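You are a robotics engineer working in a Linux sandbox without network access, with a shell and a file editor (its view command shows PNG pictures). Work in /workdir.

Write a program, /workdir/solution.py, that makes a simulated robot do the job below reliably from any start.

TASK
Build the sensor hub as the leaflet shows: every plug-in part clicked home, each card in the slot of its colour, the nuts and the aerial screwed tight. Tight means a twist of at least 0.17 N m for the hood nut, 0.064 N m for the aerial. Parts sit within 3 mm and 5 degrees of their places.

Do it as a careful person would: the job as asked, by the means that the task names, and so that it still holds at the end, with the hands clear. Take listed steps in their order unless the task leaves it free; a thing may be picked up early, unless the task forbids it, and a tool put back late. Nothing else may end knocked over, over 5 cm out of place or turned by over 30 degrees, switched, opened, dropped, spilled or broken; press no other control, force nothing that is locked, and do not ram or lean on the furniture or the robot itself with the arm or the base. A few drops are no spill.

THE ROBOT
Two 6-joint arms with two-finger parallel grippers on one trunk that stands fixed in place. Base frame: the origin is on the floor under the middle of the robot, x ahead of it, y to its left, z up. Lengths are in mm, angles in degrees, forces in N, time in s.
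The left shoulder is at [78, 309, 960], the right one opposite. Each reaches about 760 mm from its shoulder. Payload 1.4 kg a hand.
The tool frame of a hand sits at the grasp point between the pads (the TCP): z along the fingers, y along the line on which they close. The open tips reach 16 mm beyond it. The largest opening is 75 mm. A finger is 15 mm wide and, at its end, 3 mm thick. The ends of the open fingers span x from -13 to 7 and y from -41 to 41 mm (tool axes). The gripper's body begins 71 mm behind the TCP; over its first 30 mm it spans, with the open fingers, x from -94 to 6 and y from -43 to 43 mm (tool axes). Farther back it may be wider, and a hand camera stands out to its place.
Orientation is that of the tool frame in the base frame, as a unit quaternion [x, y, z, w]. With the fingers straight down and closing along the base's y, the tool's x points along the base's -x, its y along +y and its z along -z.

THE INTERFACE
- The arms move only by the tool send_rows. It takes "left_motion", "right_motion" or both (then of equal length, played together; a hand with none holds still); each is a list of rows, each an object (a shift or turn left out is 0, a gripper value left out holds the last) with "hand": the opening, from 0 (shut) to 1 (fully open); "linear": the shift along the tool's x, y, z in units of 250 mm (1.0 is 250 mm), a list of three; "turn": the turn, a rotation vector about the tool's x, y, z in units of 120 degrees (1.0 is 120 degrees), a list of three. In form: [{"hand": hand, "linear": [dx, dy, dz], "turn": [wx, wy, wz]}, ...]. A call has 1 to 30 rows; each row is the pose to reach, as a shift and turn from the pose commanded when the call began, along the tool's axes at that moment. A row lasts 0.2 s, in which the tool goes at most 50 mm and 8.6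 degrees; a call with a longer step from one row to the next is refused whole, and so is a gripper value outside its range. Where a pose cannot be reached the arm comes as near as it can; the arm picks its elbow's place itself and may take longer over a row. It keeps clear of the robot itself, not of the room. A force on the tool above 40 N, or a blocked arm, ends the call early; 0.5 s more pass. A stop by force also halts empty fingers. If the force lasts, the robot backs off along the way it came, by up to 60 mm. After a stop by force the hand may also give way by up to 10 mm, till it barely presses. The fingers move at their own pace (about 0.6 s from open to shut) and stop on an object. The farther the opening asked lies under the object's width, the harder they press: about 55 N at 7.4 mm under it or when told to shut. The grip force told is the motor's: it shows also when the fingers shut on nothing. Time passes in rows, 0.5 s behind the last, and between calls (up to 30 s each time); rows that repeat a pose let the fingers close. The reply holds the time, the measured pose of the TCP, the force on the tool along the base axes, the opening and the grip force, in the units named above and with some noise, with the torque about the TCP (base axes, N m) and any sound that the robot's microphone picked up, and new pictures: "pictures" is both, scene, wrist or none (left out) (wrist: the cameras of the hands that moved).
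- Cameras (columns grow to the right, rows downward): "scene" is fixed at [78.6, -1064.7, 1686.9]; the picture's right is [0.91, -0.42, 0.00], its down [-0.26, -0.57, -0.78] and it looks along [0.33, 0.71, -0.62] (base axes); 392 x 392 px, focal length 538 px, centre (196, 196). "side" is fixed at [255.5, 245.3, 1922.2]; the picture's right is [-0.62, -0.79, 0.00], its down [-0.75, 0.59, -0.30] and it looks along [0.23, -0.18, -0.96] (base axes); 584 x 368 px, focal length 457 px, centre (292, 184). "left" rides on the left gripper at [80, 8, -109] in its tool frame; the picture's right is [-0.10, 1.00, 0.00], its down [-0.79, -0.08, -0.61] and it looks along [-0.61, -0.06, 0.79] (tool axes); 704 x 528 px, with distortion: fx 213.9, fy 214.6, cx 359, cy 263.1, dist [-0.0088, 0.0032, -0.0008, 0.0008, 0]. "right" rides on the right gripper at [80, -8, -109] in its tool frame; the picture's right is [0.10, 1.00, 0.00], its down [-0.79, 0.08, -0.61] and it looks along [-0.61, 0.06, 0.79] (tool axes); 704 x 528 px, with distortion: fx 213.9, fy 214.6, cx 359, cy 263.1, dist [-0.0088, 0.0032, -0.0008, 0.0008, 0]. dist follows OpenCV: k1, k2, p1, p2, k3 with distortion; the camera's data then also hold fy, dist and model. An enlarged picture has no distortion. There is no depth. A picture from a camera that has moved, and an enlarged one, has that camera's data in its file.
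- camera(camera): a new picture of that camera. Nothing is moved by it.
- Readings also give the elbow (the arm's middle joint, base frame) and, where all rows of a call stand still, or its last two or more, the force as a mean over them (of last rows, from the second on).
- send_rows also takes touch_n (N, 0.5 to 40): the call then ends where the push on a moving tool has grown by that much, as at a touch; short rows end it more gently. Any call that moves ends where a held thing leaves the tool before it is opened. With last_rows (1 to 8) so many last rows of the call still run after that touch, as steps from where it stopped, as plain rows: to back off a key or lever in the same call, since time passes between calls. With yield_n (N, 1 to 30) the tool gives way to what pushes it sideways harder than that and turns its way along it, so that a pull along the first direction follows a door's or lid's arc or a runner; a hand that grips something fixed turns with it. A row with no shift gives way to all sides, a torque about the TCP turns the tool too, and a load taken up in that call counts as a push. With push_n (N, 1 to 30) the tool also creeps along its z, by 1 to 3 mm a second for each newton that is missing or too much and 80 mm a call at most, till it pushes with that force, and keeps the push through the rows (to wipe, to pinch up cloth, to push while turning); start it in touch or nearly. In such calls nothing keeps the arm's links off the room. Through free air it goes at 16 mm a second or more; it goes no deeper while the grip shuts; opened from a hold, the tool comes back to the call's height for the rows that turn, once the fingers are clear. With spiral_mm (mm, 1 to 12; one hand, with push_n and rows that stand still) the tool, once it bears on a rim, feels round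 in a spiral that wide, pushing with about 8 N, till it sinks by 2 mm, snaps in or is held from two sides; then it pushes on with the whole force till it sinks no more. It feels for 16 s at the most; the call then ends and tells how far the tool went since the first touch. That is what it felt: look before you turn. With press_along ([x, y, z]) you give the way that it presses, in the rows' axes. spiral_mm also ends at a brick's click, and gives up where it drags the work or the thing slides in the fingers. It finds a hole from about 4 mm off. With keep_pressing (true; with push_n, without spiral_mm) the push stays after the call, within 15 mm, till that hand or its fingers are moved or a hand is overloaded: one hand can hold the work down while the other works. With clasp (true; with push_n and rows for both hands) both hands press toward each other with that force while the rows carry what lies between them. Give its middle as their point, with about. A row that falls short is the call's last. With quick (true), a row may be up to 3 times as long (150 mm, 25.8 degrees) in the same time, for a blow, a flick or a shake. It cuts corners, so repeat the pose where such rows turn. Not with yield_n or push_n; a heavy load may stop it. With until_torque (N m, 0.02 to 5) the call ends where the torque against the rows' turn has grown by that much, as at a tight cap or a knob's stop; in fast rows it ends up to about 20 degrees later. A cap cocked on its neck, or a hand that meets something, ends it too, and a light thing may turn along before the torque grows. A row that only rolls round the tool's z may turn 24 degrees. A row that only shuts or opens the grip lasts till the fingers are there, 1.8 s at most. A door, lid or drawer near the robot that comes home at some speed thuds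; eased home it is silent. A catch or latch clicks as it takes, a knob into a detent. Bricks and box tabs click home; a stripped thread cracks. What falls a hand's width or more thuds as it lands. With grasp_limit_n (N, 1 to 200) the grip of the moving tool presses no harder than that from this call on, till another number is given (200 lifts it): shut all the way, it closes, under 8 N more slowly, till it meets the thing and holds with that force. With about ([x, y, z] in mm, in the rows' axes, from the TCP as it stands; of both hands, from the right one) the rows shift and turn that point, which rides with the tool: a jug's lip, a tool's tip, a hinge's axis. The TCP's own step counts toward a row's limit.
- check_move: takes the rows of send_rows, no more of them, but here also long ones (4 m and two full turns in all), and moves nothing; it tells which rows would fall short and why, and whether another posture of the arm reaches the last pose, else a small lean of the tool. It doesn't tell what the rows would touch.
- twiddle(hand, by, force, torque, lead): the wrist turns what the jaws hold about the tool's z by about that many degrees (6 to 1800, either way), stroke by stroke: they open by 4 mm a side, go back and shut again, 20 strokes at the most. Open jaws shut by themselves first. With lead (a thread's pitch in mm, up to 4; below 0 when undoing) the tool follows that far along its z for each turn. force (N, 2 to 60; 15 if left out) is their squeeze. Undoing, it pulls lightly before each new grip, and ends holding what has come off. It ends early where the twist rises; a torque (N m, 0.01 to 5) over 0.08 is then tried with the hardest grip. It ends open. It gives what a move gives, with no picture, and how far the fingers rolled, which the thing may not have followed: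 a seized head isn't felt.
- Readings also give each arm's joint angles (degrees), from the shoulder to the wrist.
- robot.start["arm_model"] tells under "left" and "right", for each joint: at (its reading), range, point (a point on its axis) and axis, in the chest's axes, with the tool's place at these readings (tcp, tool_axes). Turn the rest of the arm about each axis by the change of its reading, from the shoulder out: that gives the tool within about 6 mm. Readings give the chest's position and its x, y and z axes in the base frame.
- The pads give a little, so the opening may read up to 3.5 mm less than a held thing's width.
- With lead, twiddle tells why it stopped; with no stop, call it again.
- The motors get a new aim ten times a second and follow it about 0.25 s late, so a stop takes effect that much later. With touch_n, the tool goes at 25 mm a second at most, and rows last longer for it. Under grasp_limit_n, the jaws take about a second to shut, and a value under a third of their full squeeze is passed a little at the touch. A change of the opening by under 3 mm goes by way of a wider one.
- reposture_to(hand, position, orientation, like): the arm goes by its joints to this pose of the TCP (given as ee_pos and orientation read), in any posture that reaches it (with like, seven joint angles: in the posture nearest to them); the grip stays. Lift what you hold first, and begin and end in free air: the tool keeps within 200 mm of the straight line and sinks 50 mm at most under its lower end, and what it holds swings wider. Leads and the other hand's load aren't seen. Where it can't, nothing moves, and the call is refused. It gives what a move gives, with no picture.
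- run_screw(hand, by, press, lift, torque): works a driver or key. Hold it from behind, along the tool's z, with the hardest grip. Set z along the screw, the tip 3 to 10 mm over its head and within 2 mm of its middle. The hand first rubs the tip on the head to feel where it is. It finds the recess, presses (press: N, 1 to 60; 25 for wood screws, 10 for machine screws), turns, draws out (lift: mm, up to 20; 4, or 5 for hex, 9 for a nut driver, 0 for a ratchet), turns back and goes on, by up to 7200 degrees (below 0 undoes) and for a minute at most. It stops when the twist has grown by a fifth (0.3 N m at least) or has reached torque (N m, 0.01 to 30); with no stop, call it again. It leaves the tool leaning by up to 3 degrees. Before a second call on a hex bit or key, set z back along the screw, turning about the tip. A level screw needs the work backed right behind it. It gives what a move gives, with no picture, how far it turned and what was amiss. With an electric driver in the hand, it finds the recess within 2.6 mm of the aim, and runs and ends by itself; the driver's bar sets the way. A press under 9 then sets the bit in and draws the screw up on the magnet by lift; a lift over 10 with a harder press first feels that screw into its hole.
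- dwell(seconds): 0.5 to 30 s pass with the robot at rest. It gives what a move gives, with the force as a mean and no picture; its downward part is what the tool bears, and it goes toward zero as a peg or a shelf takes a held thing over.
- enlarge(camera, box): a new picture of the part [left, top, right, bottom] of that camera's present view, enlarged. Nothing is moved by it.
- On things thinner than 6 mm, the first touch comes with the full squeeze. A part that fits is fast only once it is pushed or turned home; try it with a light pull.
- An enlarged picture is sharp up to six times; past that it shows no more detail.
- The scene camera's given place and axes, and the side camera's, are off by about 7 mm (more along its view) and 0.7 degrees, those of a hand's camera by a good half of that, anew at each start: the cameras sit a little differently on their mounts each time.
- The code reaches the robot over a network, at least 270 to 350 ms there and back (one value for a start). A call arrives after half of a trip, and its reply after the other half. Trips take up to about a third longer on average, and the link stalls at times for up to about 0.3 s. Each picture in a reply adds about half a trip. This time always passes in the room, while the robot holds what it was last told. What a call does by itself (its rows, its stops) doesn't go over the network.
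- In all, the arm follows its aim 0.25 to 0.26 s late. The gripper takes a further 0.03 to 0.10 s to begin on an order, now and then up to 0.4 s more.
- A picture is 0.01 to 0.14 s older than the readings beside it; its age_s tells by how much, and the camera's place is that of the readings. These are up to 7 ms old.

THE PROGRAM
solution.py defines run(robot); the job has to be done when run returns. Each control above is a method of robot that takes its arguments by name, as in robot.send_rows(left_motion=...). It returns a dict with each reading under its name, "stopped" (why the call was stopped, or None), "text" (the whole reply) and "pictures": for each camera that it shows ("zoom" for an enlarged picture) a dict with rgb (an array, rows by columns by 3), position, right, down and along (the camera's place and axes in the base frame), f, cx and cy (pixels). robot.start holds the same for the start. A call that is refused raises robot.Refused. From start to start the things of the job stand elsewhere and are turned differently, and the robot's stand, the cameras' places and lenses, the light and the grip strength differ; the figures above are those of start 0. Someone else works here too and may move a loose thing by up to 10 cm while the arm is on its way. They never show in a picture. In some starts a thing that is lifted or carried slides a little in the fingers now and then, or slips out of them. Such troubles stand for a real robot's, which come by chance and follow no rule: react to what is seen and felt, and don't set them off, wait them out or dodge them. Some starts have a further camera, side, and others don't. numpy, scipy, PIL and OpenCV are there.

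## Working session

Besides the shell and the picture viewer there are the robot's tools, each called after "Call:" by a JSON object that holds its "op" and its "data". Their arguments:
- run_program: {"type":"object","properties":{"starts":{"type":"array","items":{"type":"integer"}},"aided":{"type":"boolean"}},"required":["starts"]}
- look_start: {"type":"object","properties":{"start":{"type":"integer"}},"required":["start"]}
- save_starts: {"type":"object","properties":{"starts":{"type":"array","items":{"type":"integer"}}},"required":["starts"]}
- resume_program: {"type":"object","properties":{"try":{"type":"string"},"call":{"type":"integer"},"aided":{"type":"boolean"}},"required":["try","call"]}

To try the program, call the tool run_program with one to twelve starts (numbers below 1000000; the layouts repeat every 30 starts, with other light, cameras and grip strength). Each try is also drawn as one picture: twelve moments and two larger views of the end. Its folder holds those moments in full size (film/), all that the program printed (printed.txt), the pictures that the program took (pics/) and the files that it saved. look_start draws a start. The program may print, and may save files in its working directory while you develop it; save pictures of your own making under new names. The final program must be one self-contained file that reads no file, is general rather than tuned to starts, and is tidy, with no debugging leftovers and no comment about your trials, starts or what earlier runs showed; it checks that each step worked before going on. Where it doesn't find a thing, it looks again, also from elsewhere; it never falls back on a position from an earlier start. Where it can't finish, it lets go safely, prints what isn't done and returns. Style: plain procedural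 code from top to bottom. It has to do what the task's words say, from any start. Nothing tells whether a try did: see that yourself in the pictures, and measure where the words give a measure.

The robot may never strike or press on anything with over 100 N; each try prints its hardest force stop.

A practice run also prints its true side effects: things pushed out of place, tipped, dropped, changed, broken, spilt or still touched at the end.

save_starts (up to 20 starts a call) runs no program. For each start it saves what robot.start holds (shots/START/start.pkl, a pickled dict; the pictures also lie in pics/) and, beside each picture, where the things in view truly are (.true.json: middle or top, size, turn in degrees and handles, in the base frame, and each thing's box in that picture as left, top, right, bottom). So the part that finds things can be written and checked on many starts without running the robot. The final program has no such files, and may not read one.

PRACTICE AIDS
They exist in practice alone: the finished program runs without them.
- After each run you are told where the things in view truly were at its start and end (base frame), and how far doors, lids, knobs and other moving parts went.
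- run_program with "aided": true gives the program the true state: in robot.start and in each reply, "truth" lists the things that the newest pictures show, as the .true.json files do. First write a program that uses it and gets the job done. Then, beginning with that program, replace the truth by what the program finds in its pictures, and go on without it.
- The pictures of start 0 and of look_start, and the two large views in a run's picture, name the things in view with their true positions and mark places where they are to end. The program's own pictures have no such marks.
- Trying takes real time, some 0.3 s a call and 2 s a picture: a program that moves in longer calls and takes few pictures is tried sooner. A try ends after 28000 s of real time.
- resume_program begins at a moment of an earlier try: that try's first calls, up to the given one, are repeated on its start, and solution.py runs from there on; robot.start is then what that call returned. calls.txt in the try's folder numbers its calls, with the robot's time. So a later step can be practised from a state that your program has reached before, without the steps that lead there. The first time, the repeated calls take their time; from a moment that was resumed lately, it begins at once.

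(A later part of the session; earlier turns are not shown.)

```bash
cd /workdir && ls && wc -l src/*.py dev/*.py tools/*.py && cat src/a_geo.py src/b_arm.py src/c_models.py
```

```text
__pycache__
ana
b.sh
dev
m.sh
pics
runs
shots
solution.py
src
start0
tools
v
   86 src/a_geo.py
   51 src/b_arm.py
  147 src/c_models.py
  155 src/d_vision.py
  127 src/e_state.py
  116 src/f_move.py
   64 src/g_look.py
  131 src/h_plan.py
  155 dev/d_vision_old.py
   63 dev/dbg.py
   30 dev/e1.py
   25 dev/e2.py
   18 dev/e3.py
   22 dev/e4.py
   38 dev/e5.py
   17 dev/e6.py
  129 dev/lib0.py
   62 dev/params.py
   33 dev/t1.py
   21 dev/t2.py
   22 dev/t3.py
    9 tools/jl.py
   15 tools/mont.py
   79 tools/off.py
   15 tools/ov.py
   12 tools/tq.py
 1642 total
import itertools

import cv2
import numpy as np
from scipy.ndimage import maximum_filter1d
from scipy.spatial import ConvexHull
from scipy.spatial.transform import Rotation

TABLE = 740.0
HANDS = ('left', 'right')
SIDE = {'left': 1, 'right': -1}
OTHER = {'left': 'right', 'right': 'left'}


# ---------------------------------------------------------------- poses

def vec(*values):
    return np.array(values, float)


def norm(v):
    return float(np.linalg.norm(v))


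def unit(v):
    return v / np.maximum(np.linalg.norm(v, axis=-1, keepdims=True), 1e-9)


def wrap(angle, period=360):
    return (angle + period / 2) % period - period / 2


def shift(x, y, z):
    pose = np.eye(4)
    pose[:3, 3] = x, y, z
    return pose


def turn(x, y, z):
    """The pose of a rotation vector in degrees."""
    pose = np.eye(4)
    pose[:3, :3] = cv2.Rodrigues(np.radians(vec(x, y, z)))[0]
    return pose


def frame(place, axes):
    pose = shift(*place)
    pose[:3, :3] = Rotation.from_matrix(axes).as_matrix()
    return pose


def rotvec(pose):
    return Rotation.from_matrix(pose[..., :3, :3]).as_rotvec(degrees=True)


def twist(pose):
    return np.concatenate([pose[..., :3, 3], rotvec(pose)], -1)


def from_twist(v):
    return shift(*v[:3]) @ turn(*v[3:])


def inv(pose):
    return np.linalg.inv(pose)


def apply(pose, points):
    return points @ pose[:3, :3].T + pose[:3, 3]


def yaw_of(pose):
    return float(np.degrees(np.arctan2(pose[1, 0] - pose[0, 1], pose[0, 0] + pose[1, 1])))


def lean_of(pose):
    return float(np.degrees(np.arccos(np.clip(pose[2, 2], -1, 1))))


def upright(x, y, z, yaw):
    return shift(x, y, z) @ turn(0, 0, yaw)


def pointing(yaw, tilt=0.0):
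    """Fingers down, leaning by tilt so that they point toward the heading yaw."""
    return turn(0, 0, yaw) @ turn(0, 180 - tilt, 0)


# ---------------------------------------------------------------- kinematics

LOWEST = vec(-148, -88, 20, -88, 2, -118)
HIGHEST = vec(173, 118, 175, 88, 178, 118)
STIFFNESS = vec(80, 80, 80, 20, 10, 10)
FRICTION = vec(0.33, 0.9, 0.5, 0.6, 0.55, 0.45)


def shoulder(hand):
    return shift(60, 300 * SIDE[hand], 960)


def chain(hand, q):
    """The tool's pose seen from the shoulder."""
    s = SIDE[hand]
    return (turn(0, 0, -s * q[0]) @ shift(20, 0, 0) @ turn(0, q[1], 0) @ shift(0, 0, 264)
            @ turn(0, q[2] - 90, 0) @ shift(245, 0, 60) @ turn(0, q[3], 0) @ shift(74, 0, 0)
            @ turn(0, 0, s * (q[4] - 90)) @ turn(-s * q[5], 0, 0) @ turn(0, 90, 0) @ shift(44, 0, 166.3))


def unchain(hand, pose):
    """The joint angles for tool poses seen from the shoulder. Out of reach, the elbow comes out straight."""
    x, y, z, place = (pose[..., :3, i] for i in range(4))
    wrist = place - 166.3 * z - 44 * x
    heading = np.arctan2(wrist[..., 1], wrist[..., 0])
    ahead = np.stack([np.cos(heading), np.sin(heading), 0 * heading], -1)
    aside = np.stack([-np.sin(heading), np.cos(heading), 0 * heading], -1)
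    swing = np.arcsin(np.clip((z * aside).sum(-1), -1, 1))
    pitch = np.arctan2(-z[..., 2], (z * ahead).sum(-1))
    roll = np.arctan2((x * aside).sum(-1), (y * aside).sum(-1))
    out = (wrist * ahead).sum(-1) - 20 - 74 * np.cos(pitch)
    up = wrist[..., 2] + 74 * np.sin(pitch)
    upper, fore = 264, np.hypot(245, 60)
    bend = np.arccos(np.clip((out ** 2 + up ** 2 - upper ** 2 - fore ** 2) / (2 * upper * fore), -1, 1))
    lift = np.arctan2(out, up) - np.arctan2(fore * np.sin(bend), upper + fore * np.cos(bend))
    elbow, s = bend + np.arctan2(60, 245), SIDE[hand]
    return np.degrees(np.stack([-s * heading, lift, elbow, pitch - lift - elbow + np.pi / 2,
                                s * swing + np.pi / 2, -s * roll], -1))


def leeway(q):
    return np.minimum(q - LOWEST, HIGHEST - q).min(-1)


def mount(hand):
    """The hand camera's given pose in the tool frame."""
    s = SIDE[hand]
    right, along = vec(-0.0978 * s, 0.9952, 0), vec(-0.6093, -0.0599 * s, 0.7907)
    return frame(vec(80, 8 * s, -109.1), np.stack([right, np.cross(along, right), along], 1))


# ---------------------------------------------------------------- shapes of the things

COLOURS = {
    'table': (140, 146, 144), 'pcb': (25, 85, 58), 'cream': (190, 182, 150), 'green': (55, 150, 70),
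    'black': (28, 28, 30), 'white': (200, 200, 195), 'gold': (185, 145, 50), 'metal': (165, 165, 178),
    'post': (120, 122, 118), 'blue': (35, 90, 180), 'yellow': (210, 175, 35), 'red': (180, 40, 40),
    'orange': (215, 105, 30), 'purple': (115, 40, 160), 'hood': (50, 80, 120), 'brown': (90, 55, 30),
    'finger': (40, 40, 40)}
MATERIALS = list(COLOURS)
CARDS = ('blue', 'yellow', 'red')


def solid(points, material, radius=0.0):
    """A convex body: its corners, face planes, edges with their two faces, and edge radius."""
    points = np.array(points, float)
    hull = ConvexHull(points)
    planes, face = np.unique(hull.equations.round(5) + 0.0, axis=0, return_inverse=True)
    edges = [[*(set(corners) & set(hull.simplices[j])), face[i], face[j]]
             for i, corners in enumerate(hull.simplices) for j in hull.neighbors[i] if face[i] < face[j]]
    return {'points': points, 'planes': planes, 'edges': np.array(edges), 'radius': radius,
            'material': MATERIALS.index(material)}


def box(xs, ys, zs, material, radius=0.0):
    return solid(list(itertools.product(xs, ys, zs)), material, radius)


def span(middle, size):
    return middle - size / 2, middle + size / 2


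def rod(x, y, zs, width, material, sides=16, top=None, phase=0.0):
    angles = (np.arange(sides) + phase) * 2 * np.pi / sides
    return solid([(x + w / 2 * np.cos(a), y + w / 2 * np.sin(a), z)
                  for z, w in zip(zs, (width, top or width)) for a in angles], material)


def wall(xs, ys, height, material, inner):
    """A socket's wall, chamfered at the top on its inner side (an axis and a sign)."""
    points = [(x, y, z) for x in xs for y in ys for z in (0, height - 1.2, height)]
    axis, sign = inner
    edge = (xs, ys)[axis][sign > 0]
    return solid([np.array(p) - np.eye(3)[axis] * sign * 1.2 * (p[2] == height and p[axis] == edge)
                  for p in points], material)


def socket(x, y, length, width, height, material, key=None):
    xs, ys = span(x, length), span(y, width)
    fronts = [xs] if key is None else [(xs[0], x + key - 2.1), (x + key + 2.1, xs[1])]
    return [wall((xs[0], xs[0] + 2), ys, height, material, (0, 1)),
            wall((xs[1] - 2, xs[1]), ys, height, material, (0, -1)),
            wall(xs, (ys[1] - 2, ys[1]), height, material, (1, -1))] + [
        wall(part, (ys[0], ys[0] + 2), height, material, (1, 1)) for part in fronts]


def finger_shape(width):
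    """Both fingers at an opening and the gripper's body, in the tool frame."""
    sections = [(16, -7, 0, 2), (-10, -30.4, 0.8, 6.5), (-30, -47.8, 2, 14.8), (-50, -75, 4.1, 23.3), (-62, -94, 4.6, 24)]
    shape = [box((-96, 8), (-62, 62), (-100, -60), 'finger')]
    for side in (-1, 1):
        rings = [[(x, side * (width / 2 + y), z) for x in (back, 6) for y in (inner, outer)]
                 for z, back, inner, outer in sections]
        shape += [solid(a + b, 'finger') for a, b in zip(rings, rings[1:])]
    return shape


def card_shape(colour):
    return [box((-0.7, 0.7), (-28, 28), (6, 34), colour), box((-0.7, 0.7), (-28, 8.7), (0, 6), colour),
            box((-0.7, 0.7), (10.7, 28), (0, 6), colour), box((-6, 6), (-16, 16), (34, 44), colour, 1),
            box((-0.8, 0.8), (-18.8, 6.2), (0.6, 5.5), 'gold'), box((-0.8, 0.8), (11.5, 21.7), (0.6, 5.5), 'gold'),
            rod(0, 10, (44, 44.1), 5.5, 'white')]


# Where the plug-in parts go on the board, and the sockets' length, width, height, material and key.
PLACES = {'blue': [(-95, 20)], 'yellow': [(-67, 20)], 'red': [(-39, 20)],
          'relay': [(98, 38), (66, 38), (34, 38)], 'fuse': [(82, -3), (42, -3)],
          'flex': [(-96, -48), (-64, -48), (-32, -48), (0, -48)], 'terminal': [(32, -48), (64, -48), (96, -48)]}
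SOCKETS = {'relay': (19.6, 32.6, 7, 'black', 3.8), 'fuse': (30.6, 14.6, 6, 'black', None),
           'flex': (28.6, 16.6, 4.2, 'cream', 5), 'terminal': (26.6, 18.6, 6, 'green', 5)}
PLATE = 12.2
PINS = [(-109, 58), (109, -12)]
POSTS = [(-125, 24), (125, 24)]


def board_shape():
    shape = [box((-115, 115), (-65, 65), (-1.6, 0), 'pcb'), box((-14, 8), (-11.5, 27.5), (0, 24.4), 'black', 1),
             box(span(-3, 18.5), span(8, 7.5), (24.4, 24.45), 'white')]
    shape += [rod(x, y, (0, 0.05), 7.7, 'gold') for x, y in PINS]
    shape += [box(span(x, 7.8), span(-31, 4.4), (0, 1), 'black') for x in range(-100, 100, 32)]
    for colour in CARDS:
        x, y = PLACES[colour][0]
        shape += [box(span(x, 18.6), span(y, 69.3), (0, 0.05), colour), box(span(x, 6.2), span(y, 50), (0, 7.6), 'black')]
        shape += [box(span(x, 7.7), span(y + side * 28.3, 6.6), (0, 20), 'white') for side in (-1, 1)]
    return shape + [body for kind in SOCKETS for x, y in PLACES[kind] for body in socket(x, y, *SOCKETS[kind])]


def chassis_shape():
    feet = [(x, y) for x in (-109, 0, 109) for y in (-58, 58)] + [PINS[1]]
    return ([box((-145, 145), (-75, 75), (0, PLATE - 1), 'table'), box((-145, 145), (-75, 75), (PLATE - 1, PLATE), 'metal', 0.5)]
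            + [rod(x, y, (PLATE, PLATE + 9), 8.5, 'gold', 6, phase=0.5) for x, y in feet]
            + [rod(x, y, (PLATE + 9, PLATE + 14.5), 3.7, 'post', 8) for x, y in PINS]
            + [rod(x, y, (PLATE, PLATE + 63.6), 11.2, 'post', 6, phase=0.5) for x, y in POSTS]
            + [rod(x, y, (PLATE + 63.6, PLATE + 79.5), 6, 'post', 8) for x, y in POSTS])


def hood_shape():
    return [box((-138, 138), (-38, 47), (0, 65.4), 'hood', 1), box((-138, 138), (-47, 46.9), (7.2, 65.5), 'hood', 1),
            box(span(0, 53), span(0, 16), (65.5, 80.5), 'black', 1.5), box(span(-70, 67), span(-30, 14.7), (65.5, 65.55), 'white'),
            rod(75, 0, (65.5, 68), 12.2, 'gold', 6, phase=0.5), rod(75, 0, (68, 76.5), 5, 'gold', 8),
            *[rod(x, 0, (65.5, 65.55), 5.8, 'black') for x, _ in POSTS]]


SHAPES = {
    'chassis': chassis_shape(), 'board': board_shape(), 'hood': hood_shape(),
    **{colour: card_shape(colour) for colour in CARDS},
    'relay': [box((-7.5, 7.5), (-14, 14), (4.2, 27), 'orange', 1), box(span(0, 14.7), span(0, 27.5), (0, 4.2), 'black'),
              box(span(3.8, 3.3), (-16, -14), (1, 4.4), 'orange'), box(span(0, 6.8), span(-10.8, 3.4), (27, 27.1), 'white')],
    'fuse': [box((-13, 13), (-5, 5), (0, 18), 'purple', 1)] + [box(span(x, 6.1), (-5.1, 5.1), (0, 3.7), 'white') for x in (-8, 8)],
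    'flex': [box((-12, 12), (-6, 6), (0, 12), 'cream', 1), box(span(5, 2.7), (-8, -6), (1, 4), 'cream'),
             box(span(-5.5, 9.8), (-0.2, 0.2), (12, 31.4), 'brown'), box(span(-5.5, 9.7), span(0, 3.9), (31.4, 38), 'black', 0.5)],
    'terminal': [box((-11, 11), (-7, 7), (0, 18), 'green', 1), box(span(5, 3), (-9, -7), (1, 5), 'green')]
    + [box(span(x, 4), (-7.1, -7), (8.5, 13.5), 'black') for x in (-7.1, 0, 7.1)]
    + [rod(x, 1, (18, 18.2), 4.5, 'white') for x in (-7.1, 0, 7.1)],
    'nut': [rod(0, 0, (0, 10.5), 22, 'black', 20)],
    'aerial': [rod(0, 0, (0, 9), 11, 'gold'), rod(0, 0, (9, 21), 11, 'black'), rod(0, 0, (21, 26), 11, 'black', top=7.1),
               rod(0, 0, (26, 55), 7.1, 'black', top=5.9), rod(0, 0, (55, 57), 5.9, 'black', top=2.9)]}
CORNERS = {kind: np.concatenate([body['points'] for body in shape]) for kind, shape in SHAPES.items()}
WRIST = [box((-76, -12), (-32, 32), (-205, -100), 'finger'), box((-140, -12), (-36, 36), (-205, -132), 'finger'),
         box((8, 66), (-22, 22), (-125, -80), 'finger'), box((64, 96), (-24, 24), (-126, -94), 'finger')]


def skin(shape):
    """Points on the surface of a shape, for finding how near something comes to it."""
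    cloud = []
    for body in shape:
        low, high = body['points'].min(0), body['points'].max(0)
        if high[2] - low[2] > 0.3:
            spacing = 2.5 if (high - low).max() < 100 else 5
            axes = [np.linspace(a, b, int((b - a) / spacing) + 2) for a, b in zip(low, high)]
            grid = np.stack(np.meshgrid(*axes), -1).reshape(-1, 3)
            cloud += [grid[(grid == high).any(1) | (grid == low)[:, :2].any(1)]]
    return np.concatenate(cloud)


SKINS = {kind: skin(shape) for kind, shape in SHAPES.items()}
```

```bash
cd /workdir && cat src/d_vision.py src/e_state.py
```

```text
# ---------------------------------------------------------------- fitting a shape to a picture

def features(rgb):
    """Brightness and two colour ratios, all logarithmic, so that shade and colour cast only shift them."""
    r, g, b = np.moveaxis(np.log(np.asarray(rgb, np.float32) + 10), -1, 0)
    return np.stack([0.15 * (r + g + b), r - g, b - g], -1)


TINTS = features(list(COLOURS.values()))


def project(picture, points):
    return points[..., :2] / np.maximum(points[..., 2:], 1) * picture['f'] + (picture['cx'], picture['cy'])


def rays(picture, pixels):
    flat = (pixels - vec(picture['cx'], picture['cy'])) / picture['f']
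    return np.concatenate([flat, np.ones(flat.shape[:-1] + (1,))], -1)


def sample(image, pixels):
    where = (pixels - 0.5).astype(np.float32)
    return cv2.remap(image, where[..., 0], where[..., 1], cv2.INTER_LINEAR, borderMode=cv2.BORDER_REPLICATE)


def in_frame(picture, pixels, border=3):
    height, width = picture['rgb'].shape[:2]
    return ((pixels > border) & (pixels < (width - border, height - border))).all(-1)


def cast(picture, scene, pixels):
    """Depth and material at the pixels, for a list of shapes with their poses in the camera's frame."""
    ray = rays(picture, pixels)
    depth, material = np.full(len(ray), np.inf), np.zeros(len(ray), int)
    for shape, pose in scene:
        eye = inv(pose)[:3, 3]
        local = ray @ pose[:3, :3]
        for body in shape:
            corners = project(picture, apply(pose, body['points']))
            near = np.flatnonzero(((pixels >= corners.min(0)) & (pixels <= corners.max(0))).all(1))
            if len(near):
                rate = local[near] @ body['planes'][:, :3].T + 1e-12
                t = -(body['planes'][:, :3] @ eye + body['planes'][:, 3]) / rate
                enter = np.where(rate < 0, t, 0).max(1)
                hit = (enter < np.where(rate > 0, t, np.inf).min(1)) & (enter < depth[near])
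                depth[near[hit]], material[near[hit]] = enter[hit], body['material']
    return depth, material


def outline(picture, shape, pose, others, spacing):
    """Points on the shape's visible borders between two materials, with the contrast to expect there."""
    eye = inv(pose)[:3, 3]
    found = []
    for index, body in enumerate(shape):
        a, b, first, second = body['edges'].T
        points, normals = body['points'], body['planes'][:, :3]
        facing = normals @ eye + body['planes'][:, 3] > 0
        corners = project(picture, apply(pose, points))
        counts = np.clip(np.linalg.norm(corners[a] - corners[b], axis=1) / spacing, 1, 150).astype(int)
        counts *= facing[first] != facing[second]
        edge = np.repeat(np.arange(len(a)), counts)
        along = (np.arange(len(edge)) - np.repeat(counts.cumsum() - counts, counts) + 0.5) / counts[edge]
        run = points[b[edge]] - points[a[edge]]
        point = points[a[edge]] + along[:, None] * run
        outward = normals[first[edge]] + normals[second[edge]]
        across = unit(np.cross(point - eye, run))
        across *= np.sign((across * outward).sum(1, keepdims=True))
        found.append((point, point + body['radius'] * (across - outward), across,
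                      np.stack([0 * edge + index, a[edge], b[edge], along], 1)))
    sharp, point, across, ident = map(np.concatenate, zip(*found))
    seen = apply(pose, sharp)
    pixel = project(picture, seen)
    normal = unit(project(picture, apply(pose, sharp + 0.1 * across)) - pixel)
    keep = in_frame(picture, pixel) & (seen[:, 2] > 20)
    point, seen, pixel, normal, ident, sharp = point[keep], seen[keep], pixel[keep], normal[keep], ident[keep], sharp[keep]
    depth, material = cast(picture, [(shape, pose), *others], np.concatenate([pixel - normal, pixel + normal]))
    depth, material = depth.reshape(2, -1), material.reshape(2, -1)
    own = np.array([body['material'] for body in shape])[ident[:, 0].astype(int)]
    keep = (depth.min(0) > seen[:, 2] - 1.5 - 4 * seen[:, 2] / picture['f']) & (material[0] == own)
    keep &= (material[0] != material[1]) & (material[1] != MATERIALS.index('finger'))
    outline.ident = (ident[keep], (point - sharp)[keep])
    return point[keep], normal[keep], (TINTS[material[1]] - TINTS[material[0]])[keep]


def smoothed(picture, blur):
    if ('smooth', blur) not in picture:
        picture['smooth', blur] = cv2.GaussianBlur(features(picture['rgb']), (0, 0), blur)
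    return picture['smooth', blur]


def responses(picture, pixel, normal, contrast, reach, blur):
    """How well the picture shows the expected contrast at steps along each point's normal."""
    step = max(0.5, blur / 2)
    offsets = np.arange(-np.ceil(reach / step), np.ceil(reach / step) + 1) * step
    line = pixel[:, None] + offsets[:, None] * normal[:, None]
    gap, image = (0.7 + blur) * normal[:, None], smoothed(picture, blur)
    sideways = gap[..., ::-1] * (1.5, -1.5)
    change = sum(sample(image, line + gap + k * sideways) - sample(image, line - gap + k * sideways)
                 for k in (-1, 0, 1)) / 3
    size = np.linalg.norm(contrast, axis=1)[:, None]
    along = (change * contrast[:, None]).sum(2) / size
    agreement = np.clip(along / (np.linalg.norm(change, axis=2) + 1e-6), 0, 1)
    return offsets, along * agreement ** 2 / size


def best_shift(picture, pixel, normal, contrast, reach):
    """The shift of the whole outline in the picture at which most of it meets an edge."""
    stride = max(1.5, reach / 25)
    offsets, response = responses(picture, pixel, normal, contrast, reach, 1.5)
    response = maximum_filter1d(np.clip(response, 0, 0.35), 2 * round(stride) + 1)
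    shifts = np.stack(np.meshgrid(*[np.arange(-reach, reach + 1, stride)] * 2), -1).reshape(-1, 2)
    shifts = shifts[np.linalg.norm(shifts, axis=1) <= reach]
    column = np.rint((normal @ shifts.T - offsets[0]) / (offsets[1] - offsets[0])).astype(int)
    votes = np.take_along_axis(response, np.clip(column, 0, len(offsets) - 1), 1).mean(0)
    return shifts[np.argmax(votes * (1 - 0.15 * (shifts ** 2).sum(1) / reach ** 2))]


def fit(picture, shape, guess, spread, others=(), search=12):
    """Fits a shape's pose (camera frame) to a picture, from a guess with that covariance and up to search px off.

    Gives the pose, the share of the outline that was found, the measured twist from the guess and its covariance."""
    pose, share, information, prior = guess, 0.0, np.zeros((6, 6)), np.linalg.inv(spread)
    for width in [width for width, beyond in ((0, 12), (24, 60), (12, 9)) if search > beyond] + [6, 3, 2]:
        point, normal, contrast = outline(picture, shape, pose, others, 4 if 0 < width < 6 else 7)
        if len(point) < 12:
            share = 0.0
            break
        pixel = project(picture, apply(pose, point))
        if width == 0:
            offsets = (normal @ best_shift(picture, pixel, normal, contrast, search))[:, None]
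            strength, width = np.ones_like(offsets), 6
        else:
            steps, response = responses(picture, pixel, normal, contrast, width + 1.5, np.clip(width / 8, 0.7, 1.5))
            left, middle, right = response[:, :-2], response[:, 1:-1], response[:, 2:]
            peak = (middle > left) & (middle >= right) & (middle > 0.07) & (middle > 0.25 * response.max(1)[:, None])
            offsets = steps[1:-1] + (steps[1] - steps[0]) * np.clip(
                (right - left) / (2 * (2 * middle - left - right) + 1e-9), -1, 1)
            strength = peak * np.minimum(middle, 0.4) / 0.4
        rate = np.stack([((project(picture, apply(pose @ from_twist(0.01 * e), point)) - pixel) * normal).sum(1)
                         for e in np.eye(6)], 1) * 100
        change, before = np.zeros(6), twist(inv(guess) @ pose)
        for sigma in width * vec(1, 0.7, 0.5, 0.4, 0.3, 0.3):
            weight = strength * (np.exp(-0.5 * ((offsets - (rate @ change)[:, None]) / sigma) ** 2) if offsets.shape[1] > 1 else 1)
            total = weight.sum(1)
            wanted = (weight * offsets).sum(1) / (total + 1e-9)
            trust = total / (total + 0.1) / max(1, len(point) / 40) / max(0.5, width / 4) ** 2
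            information = (rate.T * trust) @ rate
            change = np.linalg.solve(information + prior, (rate.T * trust) @ wanted - prior @ before)
        pose = pose @ from_twist(change)
        share = float(((strength > 0) & (np.abs(offsets - (rate @ change)[:, None]) < 1.5)).any(1).mean())
        fit.last = (point, normal, pixel + wanted[:, None] * normal, total / (total + 0.1), outline.ident)
    noise, moved = np.linalg.inv(information + 1e-4 * np.eye(6)), twist(inv(guess) @ pose)
    return pose, share, moved + noise @ prior @ moved, noise


# ---------------------------------------------------------------- what is known: one Kalman filter for arms and things

# An arm's errors: of its base, its joints' zeros, its tool, a part that changes as it moves, and its camera's mount.
ARM_SPREAD = vec(6, 6, 7, 0.6, 0.6, 0.6, 0.2, 0.4, 0.8, 2.5, 1.2, 2.5, 2.3, 2.3, 2.3,
                 0.8, 0.8, 0.8, 0.25, 0.25, 0.25, 3, 3, 3, 0.4, 0.4, 0.4)
SLOTS = {'left': np.arange(27), 'right': np.arange(27, 54)}
WORLD = {}
ARMS = {}
THINGS = []


def begin(robot):
    WORLD.update(robot=robot, state=np.zeros(54), spread=np.diag(np.tile(ARM_SPREAD, 2) ** 2), fixtures=np.zeros((0, 3)))
    THINGS.clear()
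    for hand in HANDS:
        WORLD['state'][SLOTS[hand][2]] = -5
        ARMS[hand] = {'held': None, 'q': np.zeros(6), 'sag': np.zeros(6), 'watching': False, 'synced': False}
    take_readings(robot.start)


def take_readings(reply):
    for hand, arm in ARMS.items():
        if hand + '_ee_pos' in reply:
            q = np.delete(reply[hand + '_joint angles'], 2).astype(float)
            place = apply(shoulder(hand), chain(hand, q)[:3, 3])
            rates = np.array([apply(shoulder(hand), chain(hand, q + 0.01 * e)[:3, 3]) - place for e in np.eye(6)]) * 100
            q += rates @ np.linalg.solve(rates.T @ rates + 30 * np.eye(3), reply[hand + '_ee_pos'] - place)
            kept, drift = np.exp(-max(0, np.abs(q - arm['q']).max() - 0.3) / 25), SLOTS[hand][15:21]
            WORLD['state'][drift] *= kept
            WORLD['spread'][drift] *= kept
            WORLD['spread'][:, drift] *= kept
            WORLD['spread'][drift, drift] += (1 - kept ** 2) * ARM_SPREAD[15:21] ** 2
            arm.update(q=q, width=reply[hand + '_grip_width'])


def call(name, **arguments):
    reply = getattr(WORLD['robot'], name)(**arguments)
    take_readings(reply)
    return reply


def arm_ends(hand):
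    error = WORLD['state'][SLOTS[hand]]
    return shoulder(hand) @ from_twist(error[:6]), error[6:12], shift(*error[12:15]) @ from_twist(error[15:21])


def tool_pose(hand, q=None):
    """Where the tool truly is at the joint readings q, or now."""
    base, zeros, tool = arm_ends(hand)
    return base @ chain(hand, (ARMS[hand]['q'] if q is None else q) + zeros) @ tool


def joints_for(hand, pose):
    base, zeros, tool = arm_ends(hand)
    return unchain(hand, inv(base) @ pose @ inv(tool)) - zeros


def lens(hand):
    error = WORLD['state'][SLOTS[hand]]
    return shift(*error[21:24]) @ mount(hand) @ turn(*error[24:])


def camera_pose(hand, q=None):
    return tool_pose(hand, q) @ lens(hand)


def own_pose(thing):
    """A thing's pose in the room or, while it is held, in the tool frame."""
    return thing['anchor'] @ from_twist(WORLD['state'][thing['slots']])


def pose_of(thing):
    return own_pose(thing) if thing['hand'] is None else tool_pose(thing['hand']) @ own_pose(thing)


def place_of(thing):
    return apply(pose_of(thing), (CORNERS[thing['kind']].min(0) + CORNERS[thing['kind']].max(0)) / 2)


def loosen(thing, slack):
    """Adds doubt to a thing's pose; slack holds shifts and turns along the axes of the room, or of the holding tool."""
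    axes = np.kron(np.eye(2), own_pose(thing)[:3, :3])
    WORLD['spread'][np.ix_(thing['slots'], thing['slots'])] += axes.T @ np.diag(np.square(slack)) @ axes


def set_pose(thing, pose, slack, hand=None):
    thing.update(anchor=pose if hand is None else inv(tool_pose(hand)) @ pose, hand=hand)
    WORLD['state'][thing['slots']] = 0
    WORLD['spread'][thing['slots']] = WORLD['spread'][:, thing['slots']] = 0
    loosen(thing, slack)


def add_thing(kind, pose, slack):
    thing = {'kind': kind, 'slots': len(WORLD['state']) + np.arange(6), 'home': False}
    WORLD.update(state=np.pad(WORLD['state'], (0, 6)), spread=np.pad(WORLD['spread'], (0, 6)))
    set_pose(thing, pose, slack)
    THINGS.append(thing)
    return thing


def things_of(*kinds):
    return [thing for thing in THINGS if thing['kind'] in kinds]


def linearised(function, slots):
    """A pose that depends on the state, and the rates of its twist."""
    pose, rates, state = function(), np.zeros((6, len(WORLD['state']))), WORLD['state']
    for slot in slots:
        state[slot] += 0.01
        rates[:, slot] = twist(inv(pose) @ function()) * 100
        state[slot] -= 0.01
    return pose, rates


def correct(rates, residual, noise, gate=60):
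    """The filter's update. A measurement far outside what was expected is left out."""
    spread = WORLD['spread']
    inverse = np.linalg.inv(rates @ spread @ rates.T + noise)
    surprise = residual @ inverse @ residual
    if surprise < gate:
        gain = spread @ rates.T @ inverse / max(1, surprise / 25)
        WORLD['state'] += gain @ residual
        spread = spread - gain @ rates @ spread
        WORLD['spread'] = (spread + spread.T) / 2
    return surprise < gate
```

```bash
cd /workdir && cat src/f_move.py src/g_look.py src/h_plan.py
```

```text
# ---------------------------------------------------------------- moving the arms

def sync(hand):
    """Gives the arm an absolute command, so that the command that later rows start from is known."""
    arm = ARMS[hand]
    arm['aim'] = np.clip(arm['q'], LOWEST + 1, HIGHEST - 1)
    pose = shoulder(hand) @ chain(hand, arm['aim'])
    try:
        call('reposture_to', hand=hand, position=pose[:3, 3].tolist(),
             orientation=Rotation.from_matrix(pose[:3, :3]).as_quat().tolist())
        arm['synced'] = True
    except WORLD['robot'].Refused:
        arm['synced'] = False


def paced(hand, aims, pace):
    """Joint commands, one a row, that pass through the aims at no more than pace (mm a row)."""
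    rows = []
    for a, b in zip(aims, aims[1:]):
        poses = np.array([chain(hand, q) for q in np.linspace(a, b, 7)])
        steps = twist(inv(poses[:-1]) @ poses[1:])
        length = 6 * max(np.linalg.norm(steps[:, :3], axis=1).max(), 5.5 * np.linalg.norm(steps[:, 3:], axis=1).max())
        rows += list(np.linspace(a, b, int(length / pace) + 2)[1:])
    return rows


def play(rows, **options):
    """Runs each hand's command through its list of joint aims, one a row. Gives the last reply."""
    count = max(map(len, rows.values()))
    for first in range(0, count, 30):
        motions = {}
        for hand, aims in rows.items():
            part = [np.clip(aims[min(i, len(aims) - 1)], LOWEST - 2, HIGHEST + 1) for i in range(first, min(count, first + 30))]
            steps = twist(inv(chain(hand, ARMS[hand]['aim'])) @ np.array([chain(hand, q) for q in part]))
            motions[hand + '_motion'] = [{'linear': (s[:3] / 250).tolist(), 'turn': (s[3:] / 120).tolist()} for s in steps]
            ARMS[hand]['aim'] = part[-1]
        reply = call('send_rows', **motions, **options)
        if reply['stopped']:
            for hand in rows:
                ARMS[hand].update(aim=ARMS[hand]['q'], synced=False)
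            break
    return reply


def follow(paths, pace=42, **options):
    """Takes each hand along a path of joint readings. The command leads each joint by its sag and its friction."""
    rows = {}
    for hand, path in paths.items():
        q, aims = ARMS[hand]['q'], [ARMS[hand]['aim']]
        for goal in path:
            aims.append(goal + ARMS[hand]['sag'] + 0.8 * FRICTION * np.clip((goal - q) / 0.5, -1, 1))
            q = goal
        rows[hand] = paced(hand, aims, pace) + aims[-1:]
    return play(rows, **options)


def line(hand, *poses, step=25):
    """Joint readings along straight lines from the tool's present pose through the poses."""
    path, here = [], tool_pose(hand)
    for pose in poses:
        change = twist(inv(here) @ pose)
        count = int(max(norm(change[:3]), 4 * norm(change[3:])) / step) + 1
        path += [joints_for(hand, here @ from_twist(change * (i + 1) / count)) for i in range(count)]
        here = pose
    return path


def slide(hand, *poses, pace=25, **options):
    return follow({hand: line(hand, *poses)}, pace, **options)


def straining(hand, point, force):
    """How far the command has to lead the joints for the tool to bear on a point with a force."""
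    q, local = ARMS[hand]['q'], apply(inv(tool_pose(hand)), point)
    levers = np.array([apply(tool_pose(hand, q + 0.01 * e), local) - point for e in np.eye(6)]) * 100
    return np.degrees(np.degrees(levers @ force / 1000) / STIFFNESS)


def wiggle(hand, aims, size=1.5, **options):
    """Goes through the aims with a small tremor that dies away, so that no joint stays stuck by its friction."""
    aims = [aims[0]] * (len(aims) % 2) + list(aims) + [aims[-1]] * 6
    sizes = np.minimum(size, np.linspace(0.5 + 0.12 * len(aims), 0.6, len(aims))) * (-1) ** np.arange(len(aims))
    return play({hand: [aim + k * FRICTION * (1, 1, -1, 1, 1, 1) for aim, k in zip(aims, sizes)] + aims[-1:]}, **options)


def miss_of(hand, pose, point):
    """How far off the pose the tool is: sideways at the point, in height, and in angle."""
    error = tool_pose(hand) @ inv(pose)
    off = apply(error, point) - point
    return norm(off[:2]), off[2], norm(rotvec(error))


def settle(hand, pose, within=0.6, tries=4, point=None):
    """Brings the tool to a pose nearby in free air, learning how far the joints sag there."""
    arm = ARMS[hand]
    for attempt in range(tries):
        path = line(hand, pose, step=5)
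        wiggle(hand, [q + arm['sag'] for q in path + path[-1:] * (4 - len(path))])
        sideways, height, angle = miss_of(hand, pose, pose[:3, 3] if point is None else point)
        arm['sag'] += (0.9 if max(sideways, abs(height) / 2) > 1.5 else 0.5) * np.clip(arm['aim'] - arm['q'] - arm['sag'], -1, 1)
        if max(sideways, abs(height) / 2.5, angle) < within:
            return True
    return False


def bear(hand, pose, point, force, rows=8, size=1.5):
    """Moves a little way to a pose, trembling, and bears down on whatever holds the tool back with up to that force."""
    arm, strain = ARMS[hand], straining(hand, point, vec(0, 0, -force))
    path = [q + arm['sag'] for q in line(hand, pose, step=2)]
    return wiggle(hand, path + [path[-1] + strain * min(1, (i + 1) / 5) for i in range(rows)], size)


def grip(hand, opening, **options):
    return call('send_rows', **{hand + '_motion': [{'hand': float(np.clip(opening / 75, 0, 1))}]}, **options)


# ---------------------------------------------------------------- looking with the hand cameras

def snap(hand, points, margin=0.0):
    """An enlarged picture from the hand's camera that shows the points, with a margin (mm) round them."""
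    local = apply(inv(camera_pose(hand)), np.atleast_2d(points))
    depth = np.maximum(local[:, 2:], 30)
    pixels, room = local[:, :2] / depth * 214 + (359, 263), margin * 214 / depth
    low, high = np.maximum((pixels - room).min(0), 0), np.minimum((pixels + room).max(0), (704, 528))
    half = np.clip(((high - low) / (704, 528)).max(), 1 / 6, 1) * vec(352, 264)
    middle = np.clip((low + high) / 2, half, (704, 528) - half)
    return enlarged(hand, [*(middle - half), *(middle + half)])


def enlarged(hand, corners):
    picture = dict(call('enlarge', camera=hand, box=[float(value) for value in corners])['pictures']['zoom'])
    given = frame(picture['position'], np.stack([picture['right'], picture['down'], picture['along']], 1))
    picture.update(hand=hand, q=unchain(hand, inv(shoulder(hand)) @ given @ inv(mount(hand))), width=ARMS[hand]['width'])
    return picture


def seen_from(picture, thing):
    if thing['hand'] == picture['hand']:
        return inv(lens(picture['hand'])) @ own_pose(thing)
    return inv(camera_pose(picture['hand'], picture['q'])) @ pose_of(thing)


def scenery(picture, thing=None):
    """The fingers and the other things in view, in the camera's frame."""
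    hand = picture['hand']
    scene = [(finger_shape(picture['width']), inv(lens(hand))),
             (finger_shape(ARMS[OTHER[hand]]['width']) + WRIST, inv(camera_pose(hand, picture['q'])) @ tool_pose(OTHER[hand]))]
    scene += [(SHAPES[other['kind']], seen_from(picture, other)) for other in THINGS if other is not thing]
    corners = [apply(pose, np.concatenate([body['points'] for body in shape])) for shape, pose in scene]
    return [item for item, points in zip(scene, corners) if (in_frame(picture, project(picture, points), -80) & (points[:, 2] > 20)).any()]


def measure(picture, shape, function, slots, others, least=0.55):
    """Fits a shape whose pose in the camera's frame is a function of the state, and corrects the state by it."""
    guess, rates = linearised(function, slots)
    expected = rates @ WORLD['spread'] @ rates.T
    doubt = np.sqrt(np.linalg.eigvalsh(expected[:3, :3]).max()) * picture['f'] / max(guess[2, 3], 60)
    pose, share, found, noise = fit(picture, shape, guess, 4 * expected + np.diag([0.25] * 6), others, min(4 * doubt + 6, 200))
    if share < least:
        return False
    ray = inv(pose)[:3, 3]
    noise = noise + np.diag(vec(0.1, 0.1, 0.1, 0.1, 0.1, 0.1) ** 2) + np.pad(np.outer(ray, ray) * 0.005 ** 2, (0, 3))
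    return correct(rates, found, noise)


def register(picture, thing, least=0.55):
    slots = np.concatenate([SLOTS[hand] for hand in {picture['hand'], thing['hand']} - {None}] + [thing['slots']])
    return measure(picture, SHAPES[thing['kind']], lambda: seen_from(picture, thing), slots, scenery(picture, thing), least)


def observe(hand, thing, margin=10, least=0.55):
    """Takes a picture of a thing and corrects its pose. Tells whether it was seen where it should be."""
    return register(snap(hand, apply(pose_of(thing), CORNERS[thing['kind']]), margin), thing, least)


def find_fingers(hand):
    picture = snap(hand, apply(tool_pose(hand), np.array([(0, -ARMS[hand]['width'] / 2, 0), (0, ARMS[hand]['width'] / 2, 0)])), 40)
    return measure(picture, finger_shape(picture['width']), lambda: inv(lens(hand)), SLOTS[hand][21:], (), 0.4)


# ---------------------------------------------------------------- free space and grasps

# The middle of what the fingers pinch, its size, and how low the fingertips go on it.
HOLDS = {'relay': (0, 0, 15, 28, 11), 'fuse': (0, 0, 26, 10, 7.8), 'flex': (0, 0, 24, 12, 5.7), 'terminal': (0, 0, 22, 14, 7.8),
         'board': (-3, 8, 22, 39, 6), 'hood': (0, 0, 53, 15.5, 67.5), 'nut': (0, 0, 22, 22, 2), 'aerial': (0, 0, 11, 11, 7),
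         **{colour: (0, 0, 12, 32, 32) for colour in CARDS}}
TILTS = (-24, -12, 0, 10, 20, 28, 36, 44, 51, 58, 65)
PARKED = {hand: shift(250, 520 * s, 1000) @ pointing(40 * s, 10) for hand, s in SIDE.items()}
GRIPPERS = {}


def gripper(opening):
    key = round(opening)
    if key not in GRIPPERS:
        GRIPPERS[key] = finger_shape(key) + WRIST
    return GRIPPERS[key]


def pinch(x, y, low, heading, tilt):
    """The tool's pose with the fingertips over a point and their lowest corner at a height."""
    corner = 6.5 * np.clip(tilt / 40, -1, 1)
    rise = (6.5 - abs(corner)) * abs(np.sin(np.radians(tilt)))
    return shift(x, y, low + rise) @ pointing(heading, tilt) @ shift(0.5 - corner, 0, -16)


def grasps_for(kind):
    """The ways to hold a thing: the tool's pose in the thing's frame, the width pinched, and a cost."""
    x, y, length, width, low = HOLDS[kind]
    headings = range(0, 360, 20 if kind in ('nut', 'aerial') else 90)
    return [{'pose': pinch(x, y, low, heading, tilt), 'width': length if heading % 180 else width,
             'cost': (tilt / 30) ** 2 + (tilt < 0) * 0.5} for heading in headings for tilt in TILTS]


def obstacles(*skipped):
    return np.concatenate([WORLD['fixtures']] + [apply(pose_of(thing), SKINS[thing['kind']]) for thing in THINGS
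                                                 if thing['hand'] is None and not any(thing is other for other in skipped)])


def clearance(bodies, pose, cloud, enough=20.0):
    """How far convex bodies at a pose stay from the table and from a cloud of points."""
    corners = [apply(pose, body['points']) for body in bodies]
    low, high = np.min([c.min(0) for c in corners], 0), np.max([c.max(0) for c in corners], 0)
    gap, near = min(enough, low[2] - TABLE), cloud[cloud[:, 2] > low[2] - enough]
    near = near[((near > low - enough) & (near < high + enough)).all(1)]
    for body, points in zip(bodies, corners):
        close = near[((near > points.min(0) - gap) & (near < points.max(0) + gap)).all(1)]
        if len(close):
            gap = min(gap, (apply(inv(pose), close) @ body['planes'][:, :3].T + body['planes'][:, 3]).max(1).min())
    return gap


def load_of(hand):
    """The gripper's bodies and the box round what it holds."""
    thing, bodies = ARMS[hand]['held'], gripper(ARMS[hand]['width'])
    if thing is None:
        return bodies
    corners = CORNERS[thing['kind']]
    return bodies + [solid(apply(own_pose(thing), box(*zip(corners.min(0), corners.max(0)), 'black')['points']), 'black')]


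def limited(q):
    return np.clip(q, LOWEST + 1, HIGHEST - 1)


def route(hand, goal):
    """A path of joint readings to a tool pose: up, over everything in the way, and down."""
    start, bodies, cloud = tool_pose(hand), load_of(hand), np.concatenate([obstacles(), arm_points(OTHER[hand])])
    far = norm(twist(inv(start) @ goal) * (1, 1, 1, 2, 2, 2)) > 90
    needed = min(15, clearance(bodies, start, cloud) - 1, clearance(bodies, goal, cloud) - 1)
    points, best = np.concatenate([body['points'] for body in bodies]), None
    for height in range(int(TABLE), 1061, 30):
        up, down = ([limited(joints_for(hand, shift(0, 0, z - pose[2, 3]) @ pose))
                     for z in np.linspace(pose[2, 3], max(height, pose[2, 3]), int(max(0, height - pose[2, 3]) / 45 + 1.99))]
                    for pose in (start, goal))
        across = [tool_pose(hand, q) for q in np.linspace(up[-1], down[-1], int(np.abs(up[-1] - down[-1]).max() / 3) + 3)]
        gap = min(apply(pose, points)[:, 2].min() for pose in across) - TABLE - 45 if far else 20
        if gap > 0:
            gap = min(clearance(bodies, pose, cloud) for pose in across) - (15 if far else needed)
        if best is None or gap > best[0]:
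            best = gap, up[1:] + down[::-1]
        if gap >= 0:
            break
    return best[1]


def arm_points(hand):
    """Points over an arm's gripper and along its links."""
    q = ARMS[hand]['q']
    elbow = apply(shoulder(hand) @ turn(0, 0, -SIDE[hand] * q[0]) @ shift(20, 0, 0) @ turn(0, q[1], 0), vec(0, 0, 264))
    links = np.linspace(elbow, apply(tool_pose(hand), vec(-80, 0, -166)), 12)
    links = (links[:, None] + 35 * np.vstack([np.eye(3), -np.eye(3)])).reshape(-1, 3)
    edges = [np.linspace(body['points'][a], body['points'][b], 6) for body in load_of(hand) for a, b, _, _ in body['edges']]
    return np.concatenate([links, apply(tool_pose(hand), np.concatenate(edges))])


def park(hand):
    ARMS[hand]['watching'] = False
    if norm(tool_pose(hand)[:3, 3] - PARKED[hand][:3, 3]) > 40:
        travel(hand, PARKED[hand], alone=False)


def travel(hand, goal, opening=None, alone=True):
    """Goes to a pose through free air. Unless both hands are to work together, the other one makes way first."""
    if alone:
        park(OTHER[hand])
    if not ARMS[hand]['synced']:
        sync(hand)
    follow({hand: route(hand, goal)})
    if opening is not None and abs(opening - ARMS[hand]['width']) > 1.5:
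        grip(hand, opening)


def viewpoint(hand, target, distance, steep=45, heading=None):
    """A tool pose from which the hand's camera sees a point past its own fingers and the other arm."""
    outward = np.degrees(np.arctan2(*(target - shoulder(hand)[:3, 3])[1::-1]))
    options, other = [], arm_points(OTHER[hand])
    for yaw, tilt, far in itertools.product(outward + np.arange(-90, 91, 15), range(-20, 51, 10), distance * vec(1, 1.25, 1.6, 2.2)):
        aim = pointing(yaw, tilt)
        pose = shift(*target) @ aim @ inv(shift(*lens(hand)[:3, 3] + far * vec(-0.31, 0, 0.95)))
        q = joints_for(hand, pose)
        if leeway(q) > 3:
            options.append((far / distance * 2 + abs(tilt + 18 - steep) / 30 + abs(wrap(yaw - (outward if heading is None else heading))) / 60, pose))
    cloud = obstacles()
    for _, pose in sorted(options, key=lambda option: option[0]):
        sight = np.linspace((pose @ lens(hand))[:3, 3], target, 30)[:-int(1500 / distance)]
        if (clearance(load_of(hand), pose, cloud, 25) > 20 and clearance(load_of(hand), pose, other, 50) > 45
                and np.linalg.norm(sight[:, None] - other, axis=2).min() > 15):
            return pose
    return None
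```

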